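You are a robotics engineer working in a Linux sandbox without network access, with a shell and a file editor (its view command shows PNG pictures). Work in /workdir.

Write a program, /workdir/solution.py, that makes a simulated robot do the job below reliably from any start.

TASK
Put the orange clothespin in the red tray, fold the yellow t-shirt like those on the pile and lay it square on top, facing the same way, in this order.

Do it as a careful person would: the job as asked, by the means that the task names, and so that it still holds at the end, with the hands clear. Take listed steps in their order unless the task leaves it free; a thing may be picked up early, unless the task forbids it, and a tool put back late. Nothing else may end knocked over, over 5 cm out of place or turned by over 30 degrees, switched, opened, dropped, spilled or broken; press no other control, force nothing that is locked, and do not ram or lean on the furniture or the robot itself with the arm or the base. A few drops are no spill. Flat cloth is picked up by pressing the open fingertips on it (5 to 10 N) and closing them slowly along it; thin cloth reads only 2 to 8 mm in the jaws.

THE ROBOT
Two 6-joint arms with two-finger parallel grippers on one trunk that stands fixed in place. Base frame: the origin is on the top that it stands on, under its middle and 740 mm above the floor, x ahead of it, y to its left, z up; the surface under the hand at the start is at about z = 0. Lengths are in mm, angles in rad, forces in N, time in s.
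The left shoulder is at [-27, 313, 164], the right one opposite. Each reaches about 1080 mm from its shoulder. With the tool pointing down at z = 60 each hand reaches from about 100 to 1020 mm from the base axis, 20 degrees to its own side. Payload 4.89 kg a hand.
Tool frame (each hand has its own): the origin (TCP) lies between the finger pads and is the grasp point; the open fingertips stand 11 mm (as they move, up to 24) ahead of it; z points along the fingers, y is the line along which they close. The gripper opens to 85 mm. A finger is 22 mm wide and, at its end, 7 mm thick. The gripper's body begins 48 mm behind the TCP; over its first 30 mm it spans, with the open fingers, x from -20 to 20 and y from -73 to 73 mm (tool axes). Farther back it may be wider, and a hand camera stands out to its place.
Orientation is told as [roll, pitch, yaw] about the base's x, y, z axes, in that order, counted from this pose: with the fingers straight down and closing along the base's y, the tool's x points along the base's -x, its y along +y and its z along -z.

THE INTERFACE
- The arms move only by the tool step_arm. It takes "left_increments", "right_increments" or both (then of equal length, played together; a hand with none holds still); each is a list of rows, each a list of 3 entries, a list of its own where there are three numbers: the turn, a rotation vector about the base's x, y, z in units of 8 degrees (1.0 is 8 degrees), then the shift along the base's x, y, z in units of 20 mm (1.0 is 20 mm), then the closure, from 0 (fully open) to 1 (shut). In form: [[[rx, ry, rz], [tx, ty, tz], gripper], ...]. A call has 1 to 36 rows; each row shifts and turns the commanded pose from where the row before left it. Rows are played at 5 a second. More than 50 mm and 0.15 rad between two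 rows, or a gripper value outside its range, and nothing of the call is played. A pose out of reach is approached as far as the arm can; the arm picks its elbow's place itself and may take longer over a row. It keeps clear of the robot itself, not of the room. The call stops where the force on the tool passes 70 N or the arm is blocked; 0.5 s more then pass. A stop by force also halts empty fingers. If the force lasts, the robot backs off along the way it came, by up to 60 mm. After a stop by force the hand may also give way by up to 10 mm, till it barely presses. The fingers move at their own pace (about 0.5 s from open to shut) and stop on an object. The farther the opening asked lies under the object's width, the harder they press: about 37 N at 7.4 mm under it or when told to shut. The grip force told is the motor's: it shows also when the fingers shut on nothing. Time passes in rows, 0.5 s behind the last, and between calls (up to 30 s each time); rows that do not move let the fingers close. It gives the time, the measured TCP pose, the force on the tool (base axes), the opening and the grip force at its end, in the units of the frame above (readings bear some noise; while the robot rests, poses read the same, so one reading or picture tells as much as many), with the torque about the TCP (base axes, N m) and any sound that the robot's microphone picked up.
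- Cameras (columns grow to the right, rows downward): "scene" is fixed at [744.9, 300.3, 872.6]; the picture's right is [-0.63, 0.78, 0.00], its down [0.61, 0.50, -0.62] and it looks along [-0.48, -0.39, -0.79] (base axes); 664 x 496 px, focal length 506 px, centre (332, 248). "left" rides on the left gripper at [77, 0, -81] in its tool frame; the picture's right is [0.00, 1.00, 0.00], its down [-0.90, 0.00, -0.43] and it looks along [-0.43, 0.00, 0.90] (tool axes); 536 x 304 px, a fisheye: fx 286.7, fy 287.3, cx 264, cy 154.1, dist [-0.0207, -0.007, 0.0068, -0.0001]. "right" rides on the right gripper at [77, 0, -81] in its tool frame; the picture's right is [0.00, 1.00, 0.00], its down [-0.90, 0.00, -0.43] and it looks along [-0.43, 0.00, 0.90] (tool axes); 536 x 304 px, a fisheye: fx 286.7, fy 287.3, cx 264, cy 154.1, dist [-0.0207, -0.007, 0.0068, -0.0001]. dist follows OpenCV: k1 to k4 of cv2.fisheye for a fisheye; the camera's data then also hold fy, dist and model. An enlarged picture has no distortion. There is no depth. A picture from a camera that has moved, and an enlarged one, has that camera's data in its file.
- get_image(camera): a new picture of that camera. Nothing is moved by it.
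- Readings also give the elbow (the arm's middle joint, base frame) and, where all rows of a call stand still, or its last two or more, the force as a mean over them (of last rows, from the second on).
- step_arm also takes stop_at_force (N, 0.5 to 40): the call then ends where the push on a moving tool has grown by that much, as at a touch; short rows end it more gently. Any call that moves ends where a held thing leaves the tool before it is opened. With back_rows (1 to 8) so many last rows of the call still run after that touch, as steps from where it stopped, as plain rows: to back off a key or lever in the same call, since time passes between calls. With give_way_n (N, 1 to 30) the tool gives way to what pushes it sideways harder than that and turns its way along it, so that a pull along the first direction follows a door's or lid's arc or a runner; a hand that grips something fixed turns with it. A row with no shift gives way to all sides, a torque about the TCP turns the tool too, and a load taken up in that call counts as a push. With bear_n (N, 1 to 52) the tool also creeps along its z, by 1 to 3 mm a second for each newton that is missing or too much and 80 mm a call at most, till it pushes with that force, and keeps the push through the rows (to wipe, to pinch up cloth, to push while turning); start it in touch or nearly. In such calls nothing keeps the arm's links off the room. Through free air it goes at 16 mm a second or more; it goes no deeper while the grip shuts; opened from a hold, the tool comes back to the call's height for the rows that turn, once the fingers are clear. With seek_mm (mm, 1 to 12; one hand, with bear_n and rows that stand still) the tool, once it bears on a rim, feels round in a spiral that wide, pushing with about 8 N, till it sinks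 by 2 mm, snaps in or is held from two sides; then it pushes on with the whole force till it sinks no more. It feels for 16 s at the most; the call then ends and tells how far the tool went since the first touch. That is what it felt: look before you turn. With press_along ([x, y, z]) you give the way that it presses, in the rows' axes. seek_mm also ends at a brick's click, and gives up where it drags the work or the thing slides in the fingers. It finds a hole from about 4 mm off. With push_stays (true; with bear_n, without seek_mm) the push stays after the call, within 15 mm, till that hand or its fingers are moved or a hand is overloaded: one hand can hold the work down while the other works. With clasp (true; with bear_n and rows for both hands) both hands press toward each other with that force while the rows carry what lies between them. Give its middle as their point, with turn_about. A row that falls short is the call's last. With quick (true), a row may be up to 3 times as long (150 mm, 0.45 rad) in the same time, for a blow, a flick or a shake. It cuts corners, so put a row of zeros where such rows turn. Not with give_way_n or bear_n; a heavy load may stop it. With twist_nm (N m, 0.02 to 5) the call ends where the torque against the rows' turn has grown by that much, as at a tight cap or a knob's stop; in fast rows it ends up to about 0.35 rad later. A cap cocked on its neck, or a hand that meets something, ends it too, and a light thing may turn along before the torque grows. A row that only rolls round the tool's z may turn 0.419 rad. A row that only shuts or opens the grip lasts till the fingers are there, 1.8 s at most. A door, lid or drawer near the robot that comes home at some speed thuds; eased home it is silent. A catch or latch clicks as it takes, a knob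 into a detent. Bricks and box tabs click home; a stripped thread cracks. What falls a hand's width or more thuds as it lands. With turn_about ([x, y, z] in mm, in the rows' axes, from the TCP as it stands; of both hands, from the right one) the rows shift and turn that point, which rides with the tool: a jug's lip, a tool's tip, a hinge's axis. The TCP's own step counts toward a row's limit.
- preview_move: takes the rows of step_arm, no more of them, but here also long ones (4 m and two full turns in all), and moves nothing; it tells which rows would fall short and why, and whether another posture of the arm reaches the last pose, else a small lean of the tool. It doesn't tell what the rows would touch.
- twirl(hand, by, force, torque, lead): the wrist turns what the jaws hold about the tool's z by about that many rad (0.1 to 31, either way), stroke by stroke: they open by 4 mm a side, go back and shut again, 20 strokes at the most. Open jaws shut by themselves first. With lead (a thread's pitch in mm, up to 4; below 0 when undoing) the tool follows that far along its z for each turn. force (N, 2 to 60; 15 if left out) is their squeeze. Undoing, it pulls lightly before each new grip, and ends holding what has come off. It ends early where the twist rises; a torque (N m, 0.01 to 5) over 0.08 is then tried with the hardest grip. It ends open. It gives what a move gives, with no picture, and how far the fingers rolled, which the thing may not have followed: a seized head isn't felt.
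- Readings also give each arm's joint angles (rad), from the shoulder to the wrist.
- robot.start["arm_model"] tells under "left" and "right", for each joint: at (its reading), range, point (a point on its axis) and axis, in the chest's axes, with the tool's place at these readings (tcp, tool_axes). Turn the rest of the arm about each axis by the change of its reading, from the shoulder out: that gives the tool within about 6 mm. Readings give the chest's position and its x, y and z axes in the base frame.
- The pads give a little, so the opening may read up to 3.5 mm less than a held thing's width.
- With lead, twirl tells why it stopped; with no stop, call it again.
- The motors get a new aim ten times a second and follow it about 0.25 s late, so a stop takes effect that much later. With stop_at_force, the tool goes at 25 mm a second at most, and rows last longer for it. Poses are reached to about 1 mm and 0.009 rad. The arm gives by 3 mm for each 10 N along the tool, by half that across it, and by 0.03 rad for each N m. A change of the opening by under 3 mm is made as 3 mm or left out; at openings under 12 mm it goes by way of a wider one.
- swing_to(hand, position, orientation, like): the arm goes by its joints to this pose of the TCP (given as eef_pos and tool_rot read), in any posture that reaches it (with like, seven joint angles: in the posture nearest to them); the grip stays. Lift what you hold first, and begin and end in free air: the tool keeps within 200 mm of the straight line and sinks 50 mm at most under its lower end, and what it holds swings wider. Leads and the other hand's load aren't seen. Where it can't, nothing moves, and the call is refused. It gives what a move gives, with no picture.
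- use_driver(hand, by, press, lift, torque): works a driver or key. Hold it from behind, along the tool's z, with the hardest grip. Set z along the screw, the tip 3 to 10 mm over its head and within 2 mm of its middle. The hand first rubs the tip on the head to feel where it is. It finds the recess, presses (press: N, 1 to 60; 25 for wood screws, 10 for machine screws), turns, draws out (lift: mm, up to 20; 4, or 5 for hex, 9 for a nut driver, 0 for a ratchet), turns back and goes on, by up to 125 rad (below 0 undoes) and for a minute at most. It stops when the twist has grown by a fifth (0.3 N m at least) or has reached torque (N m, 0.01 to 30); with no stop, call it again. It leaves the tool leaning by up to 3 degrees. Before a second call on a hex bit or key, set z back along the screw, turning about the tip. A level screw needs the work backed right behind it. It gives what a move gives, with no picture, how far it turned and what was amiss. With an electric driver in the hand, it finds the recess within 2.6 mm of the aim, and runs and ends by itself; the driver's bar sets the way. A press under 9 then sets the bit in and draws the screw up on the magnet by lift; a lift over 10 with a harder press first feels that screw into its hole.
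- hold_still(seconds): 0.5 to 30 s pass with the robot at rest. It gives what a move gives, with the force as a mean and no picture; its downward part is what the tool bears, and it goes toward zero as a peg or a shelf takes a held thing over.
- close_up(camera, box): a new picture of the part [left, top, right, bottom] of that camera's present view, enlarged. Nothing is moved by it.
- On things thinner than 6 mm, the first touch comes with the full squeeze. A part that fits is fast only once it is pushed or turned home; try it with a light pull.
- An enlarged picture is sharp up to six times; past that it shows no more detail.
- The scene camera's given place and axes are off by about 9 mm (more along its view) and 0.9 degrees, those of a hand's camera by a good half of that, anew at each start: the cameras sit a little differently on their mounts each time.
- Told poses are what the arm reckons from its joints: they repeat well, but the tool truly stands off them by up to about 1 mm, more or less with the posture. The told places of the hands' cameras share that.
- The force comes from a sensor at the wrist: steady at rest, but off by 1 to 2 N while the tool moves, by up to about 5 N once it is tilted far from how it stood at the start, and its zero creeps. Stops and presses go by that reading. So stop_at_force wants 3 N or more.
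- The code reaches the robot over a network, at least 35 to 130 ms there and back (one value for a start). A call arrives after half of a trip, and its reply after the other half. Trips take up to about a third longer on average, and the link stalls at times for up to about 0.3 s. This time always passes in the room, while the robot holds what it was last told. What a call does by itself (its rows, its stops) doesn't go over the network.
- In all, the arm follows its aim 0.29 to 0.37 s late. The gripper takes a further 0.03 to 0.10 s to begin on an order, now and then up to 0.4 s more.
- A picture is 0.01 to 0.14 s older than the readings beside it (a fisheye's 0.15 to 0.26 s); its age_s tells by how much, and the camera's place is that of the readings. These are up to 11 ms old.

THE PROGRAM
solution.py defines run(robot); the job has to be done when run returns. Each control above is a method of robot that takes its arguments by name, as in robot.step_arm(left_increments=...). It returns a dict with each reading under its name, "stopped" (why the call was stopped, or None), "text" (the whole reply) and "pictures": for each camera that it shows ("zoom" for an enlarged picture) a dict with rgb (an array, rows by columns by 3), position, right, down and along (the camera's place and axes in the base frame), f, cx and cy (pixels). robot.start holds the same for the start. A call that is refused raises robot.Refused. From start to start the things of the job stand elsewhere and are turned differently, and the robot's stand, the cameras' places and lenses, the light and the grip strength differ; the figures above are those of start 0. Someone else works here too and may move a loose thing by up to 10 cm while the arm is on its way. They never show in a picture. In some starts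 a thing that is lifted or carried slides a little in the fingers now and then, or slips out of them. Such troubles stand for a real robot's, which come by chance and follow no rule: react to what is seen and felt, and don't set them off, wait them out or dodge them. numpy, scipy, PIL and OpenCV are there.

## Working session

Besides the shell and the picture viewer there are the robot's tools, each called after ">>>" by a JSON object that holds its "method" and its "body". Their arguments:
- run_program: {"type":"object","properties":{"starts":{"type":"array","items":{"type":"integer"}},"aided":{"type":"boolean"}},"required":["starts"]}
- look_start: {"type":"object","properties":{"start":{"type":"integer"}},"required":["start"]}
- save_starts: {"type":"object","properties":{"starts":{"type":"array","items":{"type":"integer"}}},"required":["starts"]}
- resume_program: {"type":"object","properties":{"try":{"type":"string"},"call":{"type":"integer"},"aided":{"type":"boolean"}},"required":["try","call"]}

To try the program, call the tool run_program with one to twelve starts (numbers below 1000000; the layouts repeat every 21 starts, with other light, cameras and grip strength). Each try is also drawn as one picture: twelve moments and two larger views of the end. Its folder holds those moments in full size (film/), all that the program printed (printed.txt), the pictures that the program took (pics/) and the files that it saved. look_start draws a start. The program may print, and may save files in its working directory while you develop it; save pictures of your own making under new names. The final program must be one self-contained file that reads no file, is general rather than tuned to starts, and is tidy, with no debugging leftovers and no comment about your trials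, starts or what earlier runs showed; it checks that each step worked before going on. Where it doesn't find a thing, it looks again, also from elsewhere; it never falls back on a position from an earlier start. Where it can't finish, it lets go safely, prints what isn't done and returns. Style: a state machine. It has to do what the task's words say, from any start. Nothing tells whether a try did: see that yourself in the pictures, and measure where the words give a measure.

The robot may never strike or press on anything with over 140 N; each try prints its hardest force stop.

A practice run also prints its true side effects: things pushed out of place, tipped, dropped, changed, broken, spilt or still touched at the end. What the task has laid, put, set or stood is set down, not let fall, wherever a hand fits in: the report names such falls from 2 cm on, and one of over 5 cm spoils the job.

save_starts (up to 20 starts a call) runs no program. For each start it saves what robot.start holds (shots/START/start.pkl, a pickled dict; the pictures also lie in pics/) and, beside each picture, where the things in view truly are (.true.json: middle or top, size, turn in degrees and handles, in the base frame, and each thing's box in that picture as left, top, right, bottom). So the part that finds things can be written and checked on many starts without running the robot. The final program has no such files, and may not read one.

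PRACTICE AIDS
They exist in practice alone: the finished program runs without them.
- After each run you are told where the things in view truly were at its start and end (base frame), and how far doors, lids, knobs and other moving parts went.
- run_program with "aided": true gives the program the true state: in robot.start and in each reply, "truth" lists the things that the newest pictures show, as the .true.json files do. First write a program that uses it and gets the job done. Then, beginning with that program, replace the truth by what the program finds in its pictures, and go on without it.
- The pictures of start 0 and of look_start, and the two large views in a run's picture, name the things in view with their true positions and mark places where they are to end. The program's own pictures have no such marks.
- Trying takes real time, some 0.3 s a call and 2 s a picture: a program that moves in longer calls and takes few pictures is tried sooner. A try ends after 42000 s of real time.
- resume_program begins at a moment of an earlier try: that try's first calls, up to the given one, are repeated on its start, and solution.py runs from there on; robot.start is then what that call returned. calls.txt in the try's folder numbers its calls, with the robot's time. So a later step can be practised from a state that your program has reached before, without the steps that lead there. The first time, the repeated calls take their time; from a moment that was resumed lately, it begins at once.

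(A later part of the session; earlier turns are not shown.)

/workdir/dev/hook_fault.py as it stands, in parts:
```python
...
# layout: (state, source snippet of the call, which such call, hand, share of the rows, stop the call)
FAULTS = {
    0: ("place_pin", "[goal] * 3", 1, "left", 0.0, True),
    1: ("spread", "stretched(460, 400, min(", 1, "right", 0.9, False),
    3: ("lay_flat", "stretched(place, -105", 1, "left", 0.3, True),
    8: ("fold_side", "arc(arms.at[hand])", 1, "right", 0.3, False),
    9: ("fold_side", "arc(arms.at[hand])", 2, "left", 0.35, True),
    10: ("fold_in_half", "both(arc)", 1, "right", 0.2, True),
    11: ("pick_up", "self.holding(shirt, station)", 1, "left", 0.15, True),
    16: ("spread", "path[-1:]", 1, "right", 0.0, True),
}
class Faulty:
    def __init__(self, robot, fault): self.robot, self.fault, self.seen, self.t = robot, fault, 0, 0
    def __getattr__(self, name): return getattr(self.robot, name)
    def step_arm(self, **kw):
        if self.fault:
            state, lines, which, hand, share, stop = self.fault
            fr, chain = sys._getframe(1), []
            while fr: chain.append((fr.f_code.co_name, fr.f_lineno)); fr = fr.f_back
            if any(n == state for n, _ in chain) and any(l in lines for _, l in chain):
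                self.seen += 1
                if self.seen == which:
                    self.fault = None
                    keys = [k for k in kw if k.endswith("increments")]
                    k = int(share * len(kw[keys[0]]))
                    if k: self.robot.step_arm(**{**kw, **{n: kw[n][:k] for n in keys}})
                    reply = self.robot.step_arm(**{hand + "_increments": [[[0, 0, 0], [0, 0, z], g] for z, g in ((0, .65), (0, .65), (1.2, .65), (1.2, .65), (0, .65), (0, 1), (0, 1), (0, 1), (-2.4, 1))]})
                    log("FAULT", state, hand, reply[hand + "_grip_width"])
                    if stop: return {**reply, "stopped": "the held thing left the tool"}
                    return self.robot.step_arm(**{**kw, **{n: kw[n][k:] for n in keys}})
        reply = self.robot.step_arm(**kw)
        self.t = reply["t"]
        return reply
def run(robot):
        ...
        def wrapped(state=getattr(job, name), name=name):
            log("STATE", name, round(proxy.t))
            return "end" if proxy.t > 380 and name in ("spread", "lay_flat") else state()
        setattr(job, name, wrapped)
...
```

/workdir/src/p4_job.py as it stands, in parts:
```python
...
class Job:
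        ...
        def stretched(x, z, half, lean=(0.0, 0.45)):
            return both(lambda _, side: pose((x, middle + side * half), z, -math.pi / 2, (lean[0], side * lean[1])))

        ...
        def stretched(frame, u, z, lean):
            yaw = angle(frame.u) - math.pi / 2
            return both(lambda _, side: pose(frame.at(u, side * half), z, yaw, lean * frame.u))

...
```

```bash
cd /workdir && cat src/p2_eye.py src/p3_find.py; cat tools/build_fault.sh tools/build.sh; cat tools/seq.py
```

```text
# ---------------------------------------------------------------- cameras

class View:
    """An undistorted picture from a hand's camera, with the error of its mount taken out."""

    def __init__(self, picture, mount=(0.0,) * 6, grey=(0.0, 0.0)):
        self.picture, self.grey = picture, grey
        self.position, self.axes = self.placed(mount)
        self.centre, self.focal = np.array([picture["cx"], picture["cy"]]), picture["f"]

    def placed(self, mount):
        axes = np.array([self.picture[k] for k in ("right", "down", "along")], float).T
        return self.picture["position"] + axes @ mount[:3], axes @ Rotation.from_rotvec(mount[3:]).as_matrix()

    def sight(self, points):
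        """Unit rays to these points, in the camera's axes."""
        rays = (points - self.position) @ self.axes
        return rays / np.linalg.norm(rays, axis=-1, keepdims=True)

    def plan(self, z, around=None, half=None, step=1.0):
        """The picture as seen straight down on the level z: all of it, or `half` mm round a spot."""
        if around is None:
            way = (z - self.position[2]) / self.axes[2, 2]
            around, half = self.position[:2] + way * self.axes[:2, 2], round(0.9 * way)
        ticks = np.arange(-half, half, step)
        grid = around + ticks[:, None, None] * AHEAD + ticks[None, :, None] * LEFTWARD
        rays = self.sight(np.dstack([grid, np.full(grid.shape[:2], z)]))
        pixel = (self.centre + self.focal * rays[..., :2] / np.maximum(rays[..., 2:], 1e-3)).astype(np.float32)
        rgb = np.ascontiguousarray(self.picture["rgb"])
        seen = cv2.remap(np.ones(rgb.shape[:2], np.uint8), pixel, None, cv2.INTER_NEAREST) > 0
        return Plan(cv2.remap(rgb, pixel, None, cv2.INTER_LINEAR), seen, grid, step, self.grey)


def tint(rgb):
    """ln(red / green) and ln(green / blue), which shade and brightness leave alone."""
    light = np.log(cv2.GaussianBlur(rgb.astype(np.float32), (0, 0), 1.0) + 4)
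    return light[..., :2] - light[..., 1:]


def table_tint(pictures):
    """The camera's colour cast, from the grey that fills most of these pictures."""
    tints = np.vstack([tint(p["rgb"])[::4, ::4].reshape(-1, 2) for p in pictures])
    grey = np.zeros(2)
    for width in (0.3, 0.15, 0.08):
        grey = np.median(tints[np.abs(tints - grey).max(axis=1) < width], axis=0)
    return grey


COLOURS = {  # least and most of each of the two tints
    "yellow": ((0.03, 0.42), (0.42, 2.5)),
    "orange": ((0.42, 0.36), (1.3, 2.5)),
    "pale orange": ((0.36, 0.27), (1.3, 2.5)),
    "red": ((0.60, -0.3), (2.5, 0.30)),
    "blue": ((-1.5, -1.0), (-0.17, -0.10)),
    "wood": ((0.10, 0.20), (0.35, 0.42)),
}


class Plan:
    """A top view: `grid` holds each pixel's place on the table."""

    def __init__(self, rgb, seen, grid, step, grey):
        self.rgb, self.seen, self.grid, self.step = rgb, seen, grid, step
        self.tint = tint(rgb) - grey

    def places(self, columns_rows):
        return self.grid[0, 0] + self.step * np.asarray(columns_rows, float)[..., ::-1]

    def mask(self, colour):
        least, most = COLOURS[colour]
        hits = ((self.tint > least) & (self.tint < most)).all(axis=2) & self.seen & (self.rgb.max(axis=2) > 22)
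        return cv2.morphologyEx(hits.astype(np.uint8), cv2.MORPH_OPEN, np.ones((3, 3)))

    def patches(self, colour, least_area):
        """The outlines of the patches of this colour, as places on the table, the largest first."""
        mask = cv2.morphologyEx(self.mask(colour), cv2.MORPH_CLOSE, np.ones((5, 5)))
        outlines = cv2.findContours(mask, cv2.RETR_EXTERNAL, cv2.CHAIN_APPROX_NONE)[0]
        outlines = sorted(outlines, key=cv2.contourArea, reverse=True)
        return [self.places(o[:, 0]) for o in outlines if cv2.contourArea(o) * self.step ** 2 > least_area]


def landmarks(view, around):
    """Features near the table top: their places, rays and descriptors."""
    level = 15.0
    plan = view.plan(level, around, 260, 0.8)
    grey = cv2.cvtColor(plan.rgb, cv2.COLOR_RGB2GRAY)
    grey[~plan.seen] = np.median(grey[plan.seen])
    grey = cv2.createCLAHE(3, (4, 4)).apply(cv2.GaussianBlur(grey, (0, 0), 0.9))
    inside = cv2.erode(plan.seen.astype(np.uint8), np.ones((15, 15)))
    sift = cv2.SIFT_create(2500, contrastThreshold=0.01)
    spots = {(round(k.pt[0]), round(k.pt[1])): k for k in sift.detect(grey, inside)}
    upright = [cv2.KeyPoint(*k.pt, k.size, 0, k.response, k.octave) for k in spots.values()]
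    upright, descriptors = sift.compute(grey, upright)
    places = plan.places(np.reshape([k.pt for k in upright], (-1, 2)))
    return places, view.sight(np.column_stack([places, np.full(len(places), level)])), descriptors


def ray_gaps(first, second, rays_first, rays_second, mount):
    """By how much the rays of two views miss each other, and the heights where they meet."""
    (p, axes_p), (q, axes_q) = first.placed(mount), second.placed(mount)
    a, b = rays_first @ axes_p.T, rays_second @ axes_q.T
    normal = np.cross(a, b)
    size = np.linalg.norm(normal, axis=1) + 1e-9
    reach = np.einsum("ij,ij->i", np.cross(q - p, b), normal) / size ** 2
    return normal @ (q - p) / size, p[2] + a[:, 2] * reach


def calibrate(pictures, around):
    """The mount error (shift, turn) that makes several views of one spot agree, and how many
    features support it."""
    views = [View(p) for p in pictures]
    marks = [landmarks(v, around) for v in views]
    pairs = []
    for i, (places, rays, descriptors) in enumerate(marks):
        for j, (other_places, other_rays, other_descriptors) in enumerate(marks[:i]):
            if min(len(places), len(other_places)) < 3:
                continue
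            near = (np.linalg.norm(places[:, None] - other_places[None], axis=2) < 60).astype(np.uint8)
            found = cv2.BFMatcher().knnMatch(descriptors, other_descriptors, k=2, mask=near)
            found = [m[0] for m in found if len(m) == 2 and m[0].distance < 0.75 * m[1].distance]
            a, b = rays[[m.queryIdx for m in found]], other_rays[[m.trainIdx for m in found]]
            gap, z = ray_gaps(views[i], views[j], a, b, np.zeros(6))
            likely = (np.abs(gap) < 30) & (z > -100) & (z < 160)
            pairs.append((views[i], views[j], a[likely], b[likely]))
    spread = np.array([4, 4, 4, 0.01, 0.01, 0.015])

    def misfit(x):
        return np.concatenate([ray_gaps(*pair, x * spread)[0] / 0.7 for pair in pairs] + [x])

    x = np.zeros(6)
    for scale in (10, 3, 1):
        x = least_squares(misfit, x, loss="cauchy", f_scale=scale).x
    return x * spread, int((np.abs(misfit(x)[:-6]) < 1.5).sum())


# ---------------------------------------------------------------- finding things

def find_table_edge(view):
    """The x of the table's far edge, or of the end of the view if the table fills it."""
    plan = view.plan(0, step=2.0)
    middle = plan.grid.shape[1] // 2
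    light = np.log(cv2.GaussianBlur(plan.rgb.astype(np.float32), (0, 0), 1.0) + 4)
    change = np.abs(light[4:] - light[:-4]).max(axis=2)
    change[cv2.dilate(plan.mask("yellow"), np.ones((15, 15)))[2:-2] > 0] = 0
    change = np.percentile(change[:, middle - 55:middle + 55], 20, axis=1)
    xs = plan.grid[2:-2, 0, 0]
    return xs[(change > 0.06) & (xs > 560)].min(initial=xs[-1]) + 4


def find_tray(view):
    for outline in view.plan(TRAY_RIM).patches("red", 3000):
        tray = box_around(outline)
        if 70 < tray.width <= tray.length < 135:
            return tray
    return None


def find_pin(view, level=20.0):
    """The clothespin: a clearly orange part, with the glossy or half hidden parts in line with it."""
    plan = view.plan(level, step=0.6)
    pieces = plan.patches("pale orange", 25)
    for core in plan.patches("orange", 120):
        line = box_around(core)
        outline = np.vstack([core] + [piece for piece in pieces if (np.abs(line.local(piece)) < (75, 18)).all()])
        pin = box_around(outline)
        if 55 < pin.length < 95 and pin.width < 32:
            shape = cv2.moments(hull(outline))
            pin.u = direction(math.atan2(2 * shape["mu11"], shape["mu20"] - shape["mu02"]) / 2)
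            return pin
    return None


def pin_lies_in(view, tray):
    pin = find_pin(view)
    return pin is not None and min(depth_in(tray.corners(), pin.at(u)) for u in (-30, 30)) > 2


def find_board(view):
    """The outline of as much of the board as is in view."""
    patches = view.plan(BOARD_TOP).patches("wood", 600)
    return hull(np.vstack(patches)) if patches else None


def find_pile(view, level):
    """The top shirt of the pile, with u towards its collar: the end that is cut back at the shoulders."""
    for outline in view.plan(level).patches("blue", 25000):
        pile = box_around(outline)
        if area(outline) > 0.88 * pile.length * pile.width and pile.length < 1.4 * pile.width:
            cut = [-depth_in(outline, corner) for corner in pile.corners()]
            pile.u = pile.u * np.sign(sum(cut[:2]) - sum(cut[2:]))
            return pile
    return None


def level_of(first, second, colour, around):
    """The height at which the grain of a surface of this colour agrees between two views."""
    def grain(view, z):
        plan = view.plan(z, around, 130, 1.3)
        light = np.log(plan.rgb.sum(axis=2, dtype=np.float32) + 10)
        fine = cv2.GaussianBlur(light, (0, 0), 1.0) - cv2.GaussianBlur(light, (0, 0), 2.5)
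        fine *= cv2.erode(plan.mask(colour), np.ones((7, 7)))
        return fine / (np.linalg.norm(fine) + 1e-9)

    return max(np.arange(15.0, 110.0, 2.0), key=lambda z: (grain(first, z) * grain(second, z)).sum())


def find_shirt(view, table_edge, level=4.0):
    """The outline of the yellow shirt, if all of it is in view."""
    plan = view.plan(level)
    in_view = hull(plan.grid[::4, ::4][plan.seen[::4, ::4]])
    for outline in plan.patches("yellow", 12000):
        if outline[:, 0].mean() < table_edge and all(depth_in(in_view, p) > 3 for p in hull(outline)):
            return outline
    return None


def drift(view, outline, spot, level):
    """By how much the cloth's edge near the spot lies off the outline, and how well it then fits."""
    reach, search = 45, 20
    seen = np.where(view.plan(level, spot, reach + search).mask("yellow"), 1, -1).astype(np.float32)
    expected = np.full((2 * reach, 2 * reach), -1, np.float32)
    cv2.fillPoly(expected, [np.int32(np.round(outline - spot + reach)[:, ::-1])], 1)
    fit = cv2.matchTemplate(seen, expected, cv2.TM_CCORR) / expected.size
    shifts = np.moveaxis(np.indices(fit.shape), 0, 2) - search
    best = np.unravel_index(np.argmax(fit - 0.002 * np.linalg.norm(shifts, axis=2)), fit.shape)
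    return shifts[best].astype(float), float(fit[best])


# ---------------------------------------------------------------- reading the shirt's outline

def tab_towards(outline, way):
    """The end of the outline in this direction: how square it is (0 to 1), its width and its middle."""
    local = Frame(np.zeros(2), way).local(outline)
    depth = local[:, 0].max() - local[:, 0]
    end, neck = local[depth < 3.5, 1], local[depth < 12, 1]
    unbroken = min(1.0, 3 * len(np.unique(np.round(end / 3))) / (np.ptp(end) + 3))
    return unbroken * np.ptp(end) / np.ptp(neck), np.ptp(end), outline[depth < 3.5].mean(axis=0)


def end_towards(outline, way, depth):
    """The spot this deep inside the outline's end."""
    reach = outline @ way
    tip = outline[reach > reach.max() - 12].mean(axis=0)
    return tip + (reach.max() - depth - tip @ way) * way


def find_cuffs(outline):
    """The spots and openings with which to take the heap by its cuffs. One cuff shows as the widest
    square tab and is taken by its free corner; the other is the squarest end opposite it."""
    tabs = [(way, *tab_towards(outline, way)) for way in map(direction, np.radians(np.arange(0, 360, 2)))]
    cuffs = [tab for tab in tabs if tab[1] > 0.85 and 35 < tab[2] < 70]
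    if not cuffs:
        return None
    way, _, width, middle = max(cuffs, key=lambda tab: tab[2])
    opposite = max((tab for tab in tabs if tab[0] @ way < -0.7), key=lambda tab: tab[1])
    tab = Frame(middle, way)
    local = tab.local(outline)
    behind = local[(local[:, 0] > -22) & (np.abs(local[:, 1]) < 70), 1]
    free = -np.sign(behind.min() + behind.max())
    return [(tab.at(-13, free * (width / 2 - 10)), 38), (end_towards(outline, unit(opposite[3] - middle), 8), 62)]


def find_ends(outline, way):
    """The spots and openings with which to take a shirt whose cuffs do not show: what hung lowest when it
    was last held up, which now points along `way`, and the opposite corner that is farther from it.
    Done over again, this leads to a diagonal and from there to the cuffs."""
    lowest = farthest(outline, way)
    other = max((farthest(outline, side * perp(way) - 0.6 * way) for side in (1, -1)),
                key=lambda corner: distance(corner, lowest))
    middle = outline.mean(axis=0)
    return [(end_towards(outline[np.linalg.norm(outline - corner, axis=1) < 40], unit(corner - middle), 16), 50)
            for corner in (lowest, other)]


def find_hem(outline, way):
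    """The left and right corners of the hem, if it lies straight and open at this end of the shirt."""
    corners = sorted((farthest(outline, way + side * perp(way)) for side in (1, -1)), key=lambda p: -p[1])
    outward = perp(unit(corners[0] - corners[1]))
    hem = Frame(np.mean(corners, axis=0), outward * np.sign(outward @ way))
    half = distance(*corners) / 2
    local = hem.local(outline)
    edge = local[(np.abs(local[:, 1]) < half - 15) & (local[:, 0] > -60), 0]
    if not 135 < half < 180 or len(edge) == 0 or np.abs(edge).max() > 30:
        return None
    return dict(zip(HANDS, corners))


def edges_at(local, u):
    """The outline's least and greatest v at this u."""
    v = local[np.abs(local[:, 0] - u) < 11, 1]
    return v.min(), v.max()


def flat_axes(outline, way):
    """Axes from the collar's end to the hem and the length between them, if the body lies flat."""
    hem = find_hem(outline, way)
    if hem is None:
        return None
    middle = (hem["left"] + hem["right"]) / 2
    frame = Frame(middle, way)
    for _ in range(3):
        origin = np.mean([farthest(outline, side * 0.25 * frame.v - frame.u) for side in (1, -1)], axis=0)
        frame = Frame(origin, unit(middle - origin))
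    length, local = distance(frame.origin, middle), frame.local(outline)
    edges = np.array([edges_at(local, u) for u in np.linspace(0.5, 0.9, 6) * length])
    collar = np.ptp(edges_at(local, 0))
    flat = 395 < length < 470 and np.abs(np.abs(edges) - 160).max() < 32 and collar < 170
    return (frame, length) if flat else None


def lies_face_up(view, frame):
    """Whether the deep neckline of the shirt's front shows."""
    plan = view.plan(4, frame.at(45), 80, 0.5)
    local = frame.local(plan.grid)
    light = np.log(plan.rgb.sum(axis=2, dtype=np.float32) + 10)
    seams = cv2.GaussianBlur(light, (0, 0), 7) - cv2.GaussianBlur(light, (0, 0), 1.5)
    middle = np.abs(local[..., 1]) < 16
    return max(seams[middle & (np.abs(local[..., 0] - u) < 1)].mean() for u in range(42, 76)) > 0.028


def folded_box(outline, way):
    """The rectangle of a folded shirt, set by the middle of its sides and ends rather than by bulges."""
    frame = box_around(outline, way)
    stations = np.linspace(-0.3, 0.3, 7) * frame.length
    local = frame.local(outline)
    edges = np.array([edges_at(local, u) for u in stations])
    slope, offset = np.polyfit(stations, edges.mean(axis=1), 1)
    frame = Frame(frame.at(0, offset), unit(frame.u + slope * frame.v))
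    ends = frame.local(outline)[:, 0]
    return Box(frame.at((ends.min() + ends.max()) / 2), frame.u, np.ptp(ends), float(np.ptp(edges, axis=1).mean()))


def is_folded(outline, box, pile):
    """Whether the outline fills its rectangle, and that is about as large as the pile."""
    filled = 0.85 < area(outline) / (box.length * box.width) < 1.1
    return filled and abs(box.length - pile.length) < 45 and abs(box.width - pile.width) < 45


def place_to_fold(table_edge, clutter):
    """Axes for the flat shirt where it has the most room and both hands reach all of it."""
    def room(frame):
        shirt = hull([frame.at(u, side * v) for u, v in ((-30, 235), (170, 235), (445, 165)) for side in (1, -1)])
        return min(table_edge - 20 - shirt[:, 0].max(),
                   min(-depth_in(shirt, p) for p in clutter) - 25,
                   (frame.origin - SHOULDER["right"]) @ frame.u - 280,
                   770 - distance(frame.at(430, -150), SHOULDER["right"]),
                   790 - distance(frame.at(415, -150), SHOULDER["left"]),
                   690 - distance(frame.at(-105, 150), SHOULDER["left"]))

    places = itertools.product(range(240, 440, 10), range(-320, -100, 10), np.radians(range(40, 72, 4)))
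    return max((Frame(np.array([x, y], float), direction(turn)) for x, y, turn in places), key=room)


#!/bin/bash
cd /workdir; tools/build.sh dev/hook_fault.py
python3 - <<'P'
src=open('solution.py').read();G={};exec(src,G);L=src.split('\n');end=next(i for i,l in enumerate(L) if l.startswith('LAYOUTS'))
o={f[1]:[i+1 for i,l in enumerate(L[:end]) if f[1] in l] for f in G['FAULTS'].values()};print(o)
open('solution.py','a').write(f'LINES = {o!r}\n')
import itertools,numpy as np
print(min(np.linalg.norm(np.subtract(a,b)) for a,b in itertools.combinations(G['LAYOUTS'].values(),2)))
P
#!/bin/bash
cd /workdir; cat src/p0*.py dev/dbg.py src/p[1-9]*.py "$@" > solution.py; python3 -c "exec(open('solution.py').read())"
exec(open('/workdir/tools/lib.py').read())
from tops import mounts
run=sys.argv[1];ims=[];lb=[]
for s in sys.argv[2:]:
    d=f'/workdir/runs/{run}_start{s}';M=mounts(d);row=[]
    fs=sorted(glob.glob(d+'/pics/*zoom.png'));J=[json.load(open(f.replace('.png','.json'))) for f in fs]
    last=None
    for f,j in list(zip(fs,J))[12:]:
        if min(abs(j['position'][2]-h) for h in (450,560,580))<4 and j['position'][1]<50 and j['along'][2]<-0.95:
            v=View(load(f),*M['right']);o=find_shirt(v,900,4)
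            if o is None: continue
            key=np.r_[o.mean(0),area(o)/1000]
            if last is not None and np.abs(key-last).max()<4: continue
            last=key
            pl=v.plan(4,np.array([490.,-220]),400,2.6);row.append((pl.rgb[::-1,::-1],s+' '+f.split('/')[-1][:3]))
    row=row[1:]
    while len(row)%5: row.append((row[0][0]*0,''))
    ims+=[r[0] for r in row];lb+=[r[1] for r in row]
show(ims,5,1,lb)
```

```bash
cd /workdir && python3 - <<'P'
s=open('dev/hook_fault.py').read()
a=s.index('FAULTS = {'); b=s.index('class Faulty')
s=s[:a]+'''FAULTS = {
    0: ("spread", "stretched(460, 400, min(", 1, "left", 0.9, False),
    1: ("spread", "stretched(460, 400, min(", 1, "right", 0.9, False),
    3: ("lay_flat", "stretched(place, -105", 1, "left", 0.3, True),
    8: ("lay_flat", "stretched(held, 0, 80, 0)", 1, "right", 0.4, True),
    9: ("lay_flat", "for station in way]), 40)", 1, "right", 0.5, True),
    10: ("spread", "stretched(near + 55", 1, "left", 0.6, True),
    11: ("spread", "stretched(460, 400, min(", 1, "left", 0.3, True),
    16: ("spread", "path[-1:]", 1, "right", 0.0, True),
}
'''+s[b:]
s=s.replace('proxy.t > 380','proxy.t > 620')
open('dev/hook_fault.py','w').write(s)
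P
tools/build_fault.sh; cp -r src dev/src_032; python3 -c "print([294+k for k in (0,1,3,8,9,10,11,16,6,15,4,19)])"
```

```text
{'stretched(460, 400, min(': [1014], 'stretched(place, -105': [1052], 'stretched(held, 0, 80, 0)': [1050], 'for station in way]), 40)': [1054], 'stretched(near + 55': [1020], 'path[-1:]': [994]}
28.548204847240395
[294, 295, 297, 302, 303, 304, 305, 310, 300, 309, 298, 313]
```

>>> {"method": "run_program", "body": {"starts": [294,295,297,302,303,304,305,310,300,309,298,313]}}

```text
start 294: the program ran to its end; ended at 720 s after 356 calls; force stops 0; side effects: none; picture: runs/032_start294/film.png
truly, at the start (base frame, mm): orange clothespin middle [370.0, 253.0, 8.0], turned 159.0 degrees; red tray inside top [288.0, 155.0, 15.0], turned -90.0 degrees; yellow t-shirt middle [425.0, -478.0, 28.0], its own corners (two of the hem, then the upper outer ends) [[374.0, -437.0, 2.0], [365.0, -528.0, 2.0], [383.0, -566.0, 1.0], [416.0, -385.0, 1.0]], the middle of its top edge [508.0, -536.0, 2.0], 20% lying open; red tray middle [288.0, 155.0, 26.0], turned -90.0 degrees
truly, at the end (base frame, mm): orange clothespin middle [287.0, 155.0, 23.0], turned 139.0 degrees; red tray inside top [288.0, 155.0, 15.0], turned -90.0 degrees; yellow t-shirt middle [97.0, 202.0, 66.0], its own corners (two of the hem, then the upper outer ends) [[179.0, 256.0, 59.0], [198.0, 157.0, 57.0], [118.0, 251.0, 73.0], [167.0, 177.0, 69.0]], the middle of its top edge [207.0, 187.0, 54.0], 27% lying open; folded blue t-shirt middle [105.0, 202.0, 42.0], turned -89.0 degrees; folded green t-shirt middle [103.0, 205.0, 21.0], turned -91.0 degrees; laundry board middle [160.0, 205.0, 6.0], turned -90.0 degrees; red tray middle [288.0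, 155.0, 26.0], turned -90.0 degrees
spread: the left hand holds no cloth
lay_flat: the hem does not lie open
lay_flat: the hem does not lie open
check_flat: the t-shirt lies face up
check_flat: the t-shirt does not lie flat
check_flat: the t-shirt does not lie flat
lay_flat: the hem does not lie open
lay_flat: the hem does not lie open
lay_flat: the hem does not lie open
lay_flat: the hem does not lie open
Done.

start 295: the program ran to its end; ended at 371 s after 203 calls; force stops 0; side effects: none; picture: runs/032_start295/film.png
truly, at the start (base frame, mm): orange clothespin middle [332.0, 258.0, 19.0], turned -35.0 degrees; red tray inside top [286.0, 151.0, 15.0], turned -89.0 degrees; yellow t-shirt middle [506.0, -483.0, 28.0], its own corners (two of the hem, then the upper outer ends) [[441.0, -474.0, 2.0], [481.0, -557.0, 2.0], [515.0, -579.0, 1.0], [451.0, -408.0, 1.0]], the middle of its top edge [607.0, -490.0, 2.0], 21% lying open; red tray middle [286.0, 151.0, 26.0], turned -89.0 degrees
truly, at the end (base frame, mm): orange clothespin middle [285.0, 150.0, 23.0], turned -40.0 degrees; red tray inside top [286.0, 151.0, 15.0], turned -89.0 degrees; yellow t-shirt middle [92.0, 187.0, 68.0], its own corners (two of the hem, then the upper outer ends) [[165.0, 261.0, 69.0], [159.0, 146.0, 57.0], [103.0, 136.0, 80.0], [172.0, 199.0, 69.0]], the middle of its top edge [210.0, 169.0, 54.0], 29% lying open; folded blue t-shirt middle [102.0, 195.0, 42.0], turned -88.0 degrees; folded green t-shirt middle [100.0, 199.0, 21.0], turned -90.0 degrees; laundry board middle [157.0, 199.0, 6.0], turned -89.0 degrees; red tray middle [286.0, 151.0, 26.0], turned -89.0 degrees
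spread: the right hand holds no cloth
spread: the t-shirt is not where it was
lay_flat: the hem does not lie open
lay_flat: the hem does not lie open
Done.

start 297: the program ran to its end; ended at 244 s after 312 calls; force stops 0; side effects: none; picture: runs/032_start297/film.png
truly, at the start (base frame, mm): orange clothespin middle [280.0, 365.0, 8.0], turned 152.0 degrees; red tray inside top [318.0, 188.0, 15.0], turned 160.0 degrees; yellow t-shirt middle [496.0, -462.0, 28.0], its own corners (two of the hem, then the upper outer ends) [[431.0, -450.0, 2.0], [468.0, -534.0, 2.0], [501.0, -558.0, 1.0], [444.0, -384.0, 1.0]], the middle of its top edge [597.0, -473.0, 2.0], 20% lying open; canning lid middle [480.0, 680.0, 211.0], turned -10.0 degrees; canning lid middle [380.0, 680.0, 211.0], turned -10.0 degrees; empty can middle [565.0, 670.0, 161.0], turned 10.0 degrees; new apple sauce jar middle [480.0, 680.0, 157.0], turned -10.0 degrees; new plum jam jar middle [380.0, 680.0, 157.0], turned -10.0 degrees; empty can middle [640.0, 670.0, 161.0], turned -30.0 degrees; empty can middle [640.0, 755.0, 161.0], turned 50.0 degrees; jar sealer pump middle [235.0, 800.0, 256.0], slid to -0.0 (shut 0.0, open 40.0)
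truly, at the end (base frame, mm): orange clothespin middle [317.0, 188.0, 23.0], turned 111.0 degrees; red tray inside top [318.0, 188.0, 15.0], turned 160.0 degrees; yellow t-shirt middle [349.0, -339.0, 26.0], its own corners (two of the hem, then the upper outer ends) [[313.0, -330.0, 28.0], [335.0, -361.0, 83.0], [387.0, -371.0, 16.0], [398.0, -291.0, 1.0]], the middle of its top edge [320.0, -416.0, 3.0], 16% lying open; canning lid middle [480.0, 680.0, 211.0], turned -10.0 degrees; canning lid middle [380.0, 680.0, 211.0], turned -10.0 degrees; empty can middle [565.0, 670.0, 161.0], turned 10.0 degrees; new apple sauce jar middle [480.0, 680.0, 157.0], turned -10.0 degrees; new plum jam jar middle [380.0, 680.0, 157.0], turned -10.0 degrees; empty can middle [640.0, 670.0, 161.0], turned -30.0 degrees; red tray middle [318.0, 188.0, 26.0], turned 160.0 degrees; empty can middle [640.0, 755.0, 161.0], turned 50.0 degrees
truly, parts that move: jar sealer pump slides from 0 (shut) to 40 (open) mm: -0 at the start, -0 to -0 on the way, -0 at the end
lay_flat: a move was cut short (the held thing left the tool)
lay_flat: the hem does not lie open
spread: no posture reaches there
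spread: no posture reaches there
spread: no posture reaches there
spread: no posture reaches there
spread: no posture reaches there
spread: no posture reaches there
spread: no posture reaches there
spread: no posture reaches there
spread: no posture reaches there
spread: no posture reaches there
spread: no posture reaches there
Not done: fold the t-shirt, lay it square on the pile

start 302: the program ran to its end; ended at 352 s after 191 calls; force stops 0; side effects: none; picture: runs/032_start302/film.png
truly, at the start (base frame, mm): orange clothespin middle [302.0, 359.0, 8.0], turned 45.0 degrees; red tray inside top [288.0, 155.0, 15.0], turned -90.0 degrees; yellow t-shirt middle [457.0, -446.0, 28.0], its own corners (two of the hem, then the upper outer ends) [[392.0, -454.0, 2.0], [452.0, -523.0, 2.0], [491.0, -537.0, 1.0], [385.0, -387.0, 1.0]], the middle of its top edge [557.0, -427.0, 2.0], 20% lying open; canning lid middle [480.0, 680.0, 211.0], turned -10.0 degrees; canning lid middle [380.0, 680.0, 211.0], turned -10.0 degrees; empty can middle [565.0, 670.0, 161.0], turned 10.0 degrees; new apple sauce jar middle [480.0, 680.0, 157.0], turned -10.0 degrees; empty can middle [640.0, 670.0, 161.0], turned -30.0 degrees; new plum jam jar middle [380.0, 680.0, 157.0], turned -10.0 degrees; empty can middle [640.0, 755.0, 161.0], turned 50.0 degrees; jar sealer pump middle [235.0, 800.0, 256.0], slid to -0.0 (shut 0.0, open 40.0)
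truly, at the end (base frame, mm): orange clothespin middle [288.0, 156.0, 23.0], turned 40.0 degrees; red tray inside top [288.0, 155.0, 15.0], turned -90.0 degrees; yellow t-shirt middle [96.0, 203.0, 67.0], its own corners (two of the hem, then the upper outer ends) [[194.0, 255.0, 55.0], [191.0, 170.0, 58.0], [132.0, 256.0, 72.0], [151.0, 160.0, 76.0]], the middle of its top edge [200.0, 198.0, 54.0], 25% lying open; folded blue t-shirt middle [105.0, 202.0, 42.0], turned -89.0 degrees; folded green t-shirt middle [103.0, 205.0, 21.0], turned -91.0 degrees; laundry board middle [160.0, 205.0, 6.0], turned -90.0 degrees; red tray middle [288.0, 155.0, 26.0], turned -90.0 degrees
truly, parts that move: jar sealer pump slides from 0 (shut) to 40 (open) mm: -0 at the start, -0 to -0 on the way, -0 at the end
lay_flat: a move was cut short (the held thing left the tool)
lay_flat: the hem does not lie open
lay_flat: the hem does not lie open
Done.

start 303: the program ran to its end; ended at 337 s after 184 calls; force stops 0; side effects: none; picture: runs/032_start303/film.png
truly, at the start (base frame, mm): orange clothespin middle [353.0, 222.0, 8.0], turned -176.0 degrees; red tray inside top [282.0, 125.0, 15.0], turned -93.0 degrees; yellow t-shirt middle [496.0, -509.0, 28.0], its own corners (two of the hem, then the upper outer ends) [[431.0, -500.0, 2.0], [471.0, -583.0, 2.0], [505.0, -605.0, 1.0], [441.0, -433.0, 1.0]], the middle of its top edge [597.0, -516.0, 2.0], 20% lying open; red tray middle [282.0, 125.0, 26.0], turned -93.0 degrees
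truly, at the end (base frame, mm): orange clothespin middle [283.0, 123.0, 23.0], turned -143.0 degrees; red tray inside top [282.0, 125.0, 15.0], turned -93.0 degrees; yellow t-shirt middle [89.0, 173.0, 67.0], its own corners (two of the hem, then the upper outer ends) [[193.0, 218.0, 63.0], [173.0, 142.0, 56.0], [123.0, 229.0, 73.0], [121.0, 113.0, 70.0]], the middle of its top edge [201.0, 157.0, 54.0], 25% lying open; folded blue t-shirt middle [101.0, 181.0, 42.0], turned -91.0 degrees; folded green t-shirt middle [100.0, 182.0, 21.0], turned -94.0 degrees; laundry board middle [156.0, 181.0, 6.0], turned -93.0 degrees; red tray middle [282.0, 125.0, 26.0], turned -93.0 degrees
lay_flat: a move was cut short (the held thing left the tool)
lay_flat: the hem does not lie open
Done.

start 304: the program ran to its end; ended at 386 s after 192 calls; force stops 1, the hardest at 73 N; side effects: none; picture: runs/032_start304/film.png
truly, at the start (base frame, mm): orange clothespin middle [345.0, 330.0, 15.0], turned 147.0 degrees; red tray inside top [333.0, 203.0, 15.0], turned 14.0 degrees; yellow t-shirt middle [461.0, -454.0, 28.0], its own corners (two of the hem, then the upper outer ends) [[396.0, -455.0, 2.0], [449.0, -530.0, 2.0], [485.0, -548.0, 1.0], [395.0, -388.0, 1.0]], the middle of its top edge [563.0, -445.0, 2.0], 20% lying open; red tray middle [333.0, 203.0, 26.0], turned 14.0 degrees
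truly, at the end (base frame, mm): orange clothespin middle [334.0, 202.0, 23.0], turned 144.0 degrees; red tray inside top [333.0, 203.0, 15.0], turned 14.0 degrees; yellow t-shirt middle [100.0, 203.0, 67.0], its own corners (two of the hem, then the upper outer ends) [[205.0, 254.0, 55.0], [196.0, 180.0, 59.0], [133.0, 259.0, 64.0], [154.0, 152.0, 75.0]], the middle of its top edge [203.0, 193.0, 55.0], 24% lying open; folded blue t-shirt middle [105.0, 202.0, 42.0], turned -89.0 degrees; folded green t-shirt middle [103.0, 205.0, 21.0], turned -91.0 degrees; laundry board middle [160.0, 205.0, 6.0], turned -90.0 degrees
spread: a move was cut short (the held thing left the tool)
lay_flat: the hem does not lie open
spread: a move was cut short (stopped in row 11 (right hand): the force on the tool passed its limit at 73 N (the readings are from after the stop); the commanded pose is now the measured one)
Not done: fold the t-shirt

start 305: the program ran to its end; ended at 277 s after 157 calls; force stops 0; side effects: none; picture: runs/032_start305/film.png
truly, at the start (base frame, mm): orange clothespin middle [283.0, 317.0, 15.0], turned -129.0 degrees; red tray inside top [309.0, 174.0, 15.0], turned 175.0 degrees; yellow t-shirt middle [493.0, -485.0, 28.0], its own corners (two of the hem, then the upper outer ends) [[428.0, -485.0, 2.0], [480.0, -561.0, 2.0], [516.0, -579.0, 1.0], [428.0, -418.0, 1.0]], the middle of its top edge [595.0, -477.0, 2.0], 21% lying open; canning lid middle [480.0, 680.0, 211.0], turned -10.0 degrees; canning lid middle [380.0, 680.0, 211.0], turned -10.0 degrees; new apple sauce jar middle [480.0, 680.0, 157.0], turned -10.0 degrees; new plum jam jar middle [380.0, 680.0, 157.0], turned -10.0 degrees; empty can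 middle [565.0, 670.0, 161.0], turned 10.0 degrees; empty can middle [640.0, 755.0, 161.0], turned 50.0 degrees; jar sealer middle [165.0, 780.0, 230.0], turned 0.0 degrees
truly, at the end (base frame, mm): orange clothespin middle [309.0, 172.0, 23.0], turned -134.0 degrees; red tray inside top [309.0, 174.0, 15.0], turned 175.0 degrees; yellow t-shirt middle [87.0, 193.0, 65.0], its own corners (two of the hem, then the upper outer ends) [[179.0, 251.0, 68.0], [168.0, 158.0, 54.0], [135.0, 238.0, 62.0], [138.0, 149.0, 73.0]], the middle of its top edge [204.0, 206.0, 54.0], 27% lying open; folded blue t-shirt middle [104.0, 192.0, 42.0], turned -89.0 degrees; folded green t-shirt middle [102.0, 195.0, 21.0], turned -92.0 degrees; laundry board middle [159.0, 195.0, 6.0], turned -90.0 degrees; red tray middle [309.0, 174.0, 26.0], turned 175.0 degrees
spread: a move was cut short (the held thing left the tool)
Done.

start 310: the program ran to its end; ended at 731 s after 374 calls; force stops 0; side effects: none; picture: runs/032_start310/film.png
truly, at the start (base frame, mm): orange clothespin middle [276.0, 321.0, 15.0], turned 161.0 degrees; red tray inside top [283.0, 139.0, 15.0], turned -94.0 degrees; yellow t-shirt middle [480.0, -428.0, 28.0], its own corners (two of the hem, then the upper outer ends) [[427.0, -390.0, 2.0], [424.0, -481.0, 2.0], [444.0, -517.0, 1.0], [466.0, -335.0, 1.0]], the middle of its top edge [567.0, -481.0, 2.0], 20% lying open; red tray middle [283.0, 139.0, 26.0], turned -94.0 degrees
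truly, at the end (base frame, mm): orange clothespin middle [285.0, 139.0, 23.0], turned 140.0 degrees; red tray inside top [283.0, 139.0, 15.0], turned -94.0 degrees; yellow t-shirt middle [83.0, 197.0, 70.0], its own corners (two of the hem, then the upper outer ends) [[187.0, 244.0, 58.0], [146.0, 150.0, 54.0], [118.0, 166.0, 75.0], [118.0, 137.0, 83.0]], the middle of its top edge [196.0, 205.0, 54.0], 24% lying open; folded blue t-shirt middle [104.0, 198.0, 42.0], turned -93.0 degrees; folded green t-shirt middle [102.0, 198.0, 21.0], turned -95.0 degrees; laundry board middle [159.0, 197.0, 6.0], turned -94.0 degrees; red tray middle [283.0, 139.0, 26.0], turned -94.0 degrees
spread: a move was cut short (the held thing left the tool)
lay_flat: the hem does not lie open
lay_flat: the hem does not lie open
lay_flat: the hem does not lie open
lay_flat: the hem does not lie open
lay_flat: the hem does not lie open
lay_flat: the hem does not lie open
check_flat: the t-shirt lies face up
spread: the t-shirt is not where it was
lay_flat: the hem does not lie open
check_flat: the t-shirt does not lie flat
Done.

start 300: the program ran to its end; ended at 230 s after 146 calls; force stops 0; side effects: none; picture: runs/032_start300/film.png
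truly, at the start (base frame, mm): orange clothespin middle [181.0, 339.0, 17.0], turned -129.0 degrees; red tray inside top [198.0, 221.0, 15.0], turned 27.0 degrees; yellow t-shirt middle [284.0, -415.0, 28.0], its own corners (two of the hem, then the upper outer ends) [[221.0, -398.0, 2.0], [251.0, -485.0, 2.0], [281.0, -512.0, 1.0], [239.0, -333.0, 1.0]], the middle of its top edge [384.0, -434.0, 2.0], 20% lying open
truly, at the end (base frame, mm): orange clothespin middle [200.0, 225.0, 23.0], turned -105.0 degrees; red tray inside top [198.0, 221.0, 15.0], turned 27.0 degrees; yellow t-shirt middle [-16.0, 188.0, 68.0], its own corners (two of the hem, then the upper outer ends) [[77.0, 273.0, 58.0], [51.0, 152.0, 58.0], [23.0, 211.0, 60.0], [57.0, 177.0, 61.0]], the middle of its top edge [98.0, 217.0, 54.0], 28% lying open; folded blue t-shirt middle [-4.0, 189.0, 42.0], turned -80.0 degrees; folded green t-shirt middle [-4.0, 199.0, 21.0], turned -83.0 degrees; laundry board middle [50.0, 201.0, 6.0], turned -81.0 degrees; red tray middle [198.0, 221.0, 26.0], turned 27.0 degrees
truly, parts that move: fabric dyes drawer slides from 0 (shut) to 241 (open) mm: 0 at the start, 0 to 0 on the way, 0 at the end
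Done.

start 309: the program ran to its end; ended at 223 s after 133 calls; force stops 0; side effects: none; picture: runs/032_start309/film.png
truly, at the start (base frame, mm): orange clothespin middle [273.0, 387.0, 8.0], turned -73.0 degrees; red tray inside top [238.0, 181.0, 15.0], turned -90.0 degrees; yellow t-shirt middle [437.0, -390.0, 28.0], its own corners (two of the hem, then the upper outer ends) [[379.0, -360.0, 2.0], [390.0, -451.0, 2.0], [414.0, -484.0, 1.0], [410.0, -301.0, 1.0]], the middle of its top edge [531.0, -429.0, 2.0], 21% lying open; canning lid middle [430.0, 730.0, 211.0], turned -10.0 degrees; canning lid middle [330.0, 730.0, 211.0], turned -10.0 degrees; new apple sauce jar middle [430.0, 730.0, 157.0], turned -10.0 degrees; empty can middle [515.0, 720.0, 161.0], turned 10.0 degrees; new plum jam jar middle [330.0, 730.0, 157.0], turned -10.0 degrees; empty can middle [590.0, 720.0, 161.0], turned -30.0 degrees; empty can middle [590.0, 805.0, 161.0], turned 50.0 degrees; jar sealer middle [115.0, 830.0, 230.0], turned 0.0 degrees
truly, at the end (base frame, mm): orange clothespin middle [238.0, 180.0, 23.0], turned -40.0 degrees; red tray inside top [238.0, 181.0, 15.0], turned -90.0 degrees; yellow t-shirt middle [35.0, 226.0, 69.0], its own corners (two of the hem, then the upper outer ends) [[137.0, 286.0, 62.0], [102.0, 182.0, 54.0], [76.0, 240.0, 68.0], [93.0, 176.0, 75.0]], the middle of its top edge [144.0, 238.0, 54.0], 26% lying open; folded blue t-shirt middle [55.0, 227.0, 42.0], turned -89.0 degrees; folded green t-shirt middle [53.0, 231.0, 21.0], turned -91.0 degrees; laundry board middle [110.0, 231.0, 6.0], turned -90.0 degrees; red tray middle [238.0, 181.0, 26.0], turned -90.0 degrees
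Done.

start 298: the program ran to its end; ended at 245 s after 167 calls; force stops 0; side effects: none; picture: runs/032_start298/film.png
truly, at the start (base frame, mm): orange clothespin middle [188.0, 341.0, 8.0], turned 80.0 degrees; red tray inside top [218.0, 191.0, 15.0], turned 100.0 degrees; yellow t-shirt middle [334.0, -436.0, 28.0], its own corners (two of the hem, then the upper outer ends) [[274.0, -409.0, 2.0], [289.0, -500.0, 2.0], [315.0, -531.0, 1.0], [303.0, -348.0, 1.0]], the middle of its top edge [429.0, -472.0, 2.0], 21% lying open; canning lid middle [380.0, 680.0, 211.0], turned -10.0 degrees; empty can middle [465.0, 670.0, 161.0], turned 10.0 degrees; canning lid middle [280.0, 680.0, 211.0], turned -10.0 degrees; empty can middle [540.0, 670.0, 161.0], turned -30.0 degrees; new apple sauce jar middle [380.0, 680.0, 157.0], turned -10.0 degrees; new plum jam jar middle [280.0, 680.0, 157.0], turned -10.0 degrees; empty can middle [540.0, 755.0, 161.0], turned 50.0 degrees; jar sealer pump middle [135.0, 800.0, 256.0], slid to -0.0 (shut 0.0, open 40.0)
truly, at the end (base frame, mm): orange clothespin middle [219.0, 191.0, 23.0], turned 51.0 degrees; red tray inside top [218.0, 191.0, 15.0], turned 100.0 degrees; yellow t-shirt middle [-7.0, 201.0, 66.0], its own corners (two of the hem, then the upper outer ends) [[90.0, 250.0, 56.0], [62.0, 161.0, 62.0], [28.0, 245.0, 65.0], [39.0, 160.0, 70.0]], the middle of its top edge [105.0, 209.0, 54.0], 27% lying open; folded blue t-shirt middle [5.0, 202.0, 42.0], turned -89.0 degrees; folded green t-shirt middle [3.0, 205.0, 21.0], turned -91.0 degrees; laundry board middle [60.0, 205.0, 6.0], turned -90.0 degrees; red tray middle [218.0, 191.0, 26.0], turned 100.0 degrees
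truly, parts that move: jar sealer pump slides from 0 (shut) to 40 (open) mm: -0 at the start, -0 to -0 on the way, -0 at the end
Done.

start 313: the program ran to its end; ended at 234 s after 135 calls; force stops 0; side effects: none; picture: runs/032_start313/film.png
truly, at the start (base frame, mm): orange clothespin middle [340.0, 323.0, 8.0], turned -137.0 degrees; red tray inside top [263.0, 141.0, 15.0], turned -98.0 degrees; yellow t-shirt middle [458.0, -550.0, 28.0], its own corners (two of the hem, then the upper outer ends) [[400.0, -520.0, 2.0], [410.0, -611.0, 2.0], [435.0, -644.0, 1.0], [432.0, -460.0, 1.0]], the middle of its top edge [552.0, -590.0, 2.0], 21% lying open; canning lid middle [430.0, 630.0, 211.0], turned -10.0 degrees; canning lid middle [330.0, 630.0, 211.0], turned -10.0 degrees; empty can middle [515.0, 620.0, 161.0], turned 10.0 degrees; new apple sauce jar middle [430.0, 630.0, 157.0], turned -10.0 degrees; empty can middle [590.0, 620.0, 161.0], turned -30.0 degrees; new plum jam jar middle [330.0, 630.0, 157.0], turned -10.0 degrees; empty can middle [590.0, 705.0, 161.0], turned 50.0 degrees
truly, at the end (base frame, mm): orange clothespin middle [264.0, 141.0, 23.0], turned -153.0 degrees; red tray inside top [263.0, 141.0, 15.0], turned -98.0 degrees; yellow t-shirt middle [81.0, 210.0, 67.0], its own corners (two of the hem, then the upper outer ends) [[195.0, 259.0, 56.0], [150.0, 157.0, 55.0], [135.0, 246.0, 66.0], [125.0, 158.0, 75.0]], the middle of its top edge [191.0, 194.0, 54.0], 26% lying open; folded blue t-shirt middle [87.0, 212.0, 42.0], turned -96.0 degrees; folded green t-shirt middle [86.0, 210.0, 21.0], turned -99.0 degrees; laundry board middle [142.0, 208.0, 6.0], turned -98.0 degrees; red tray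 middle [263.0, 141.0, 26.0], turned -98.0 degrees
Done.
```

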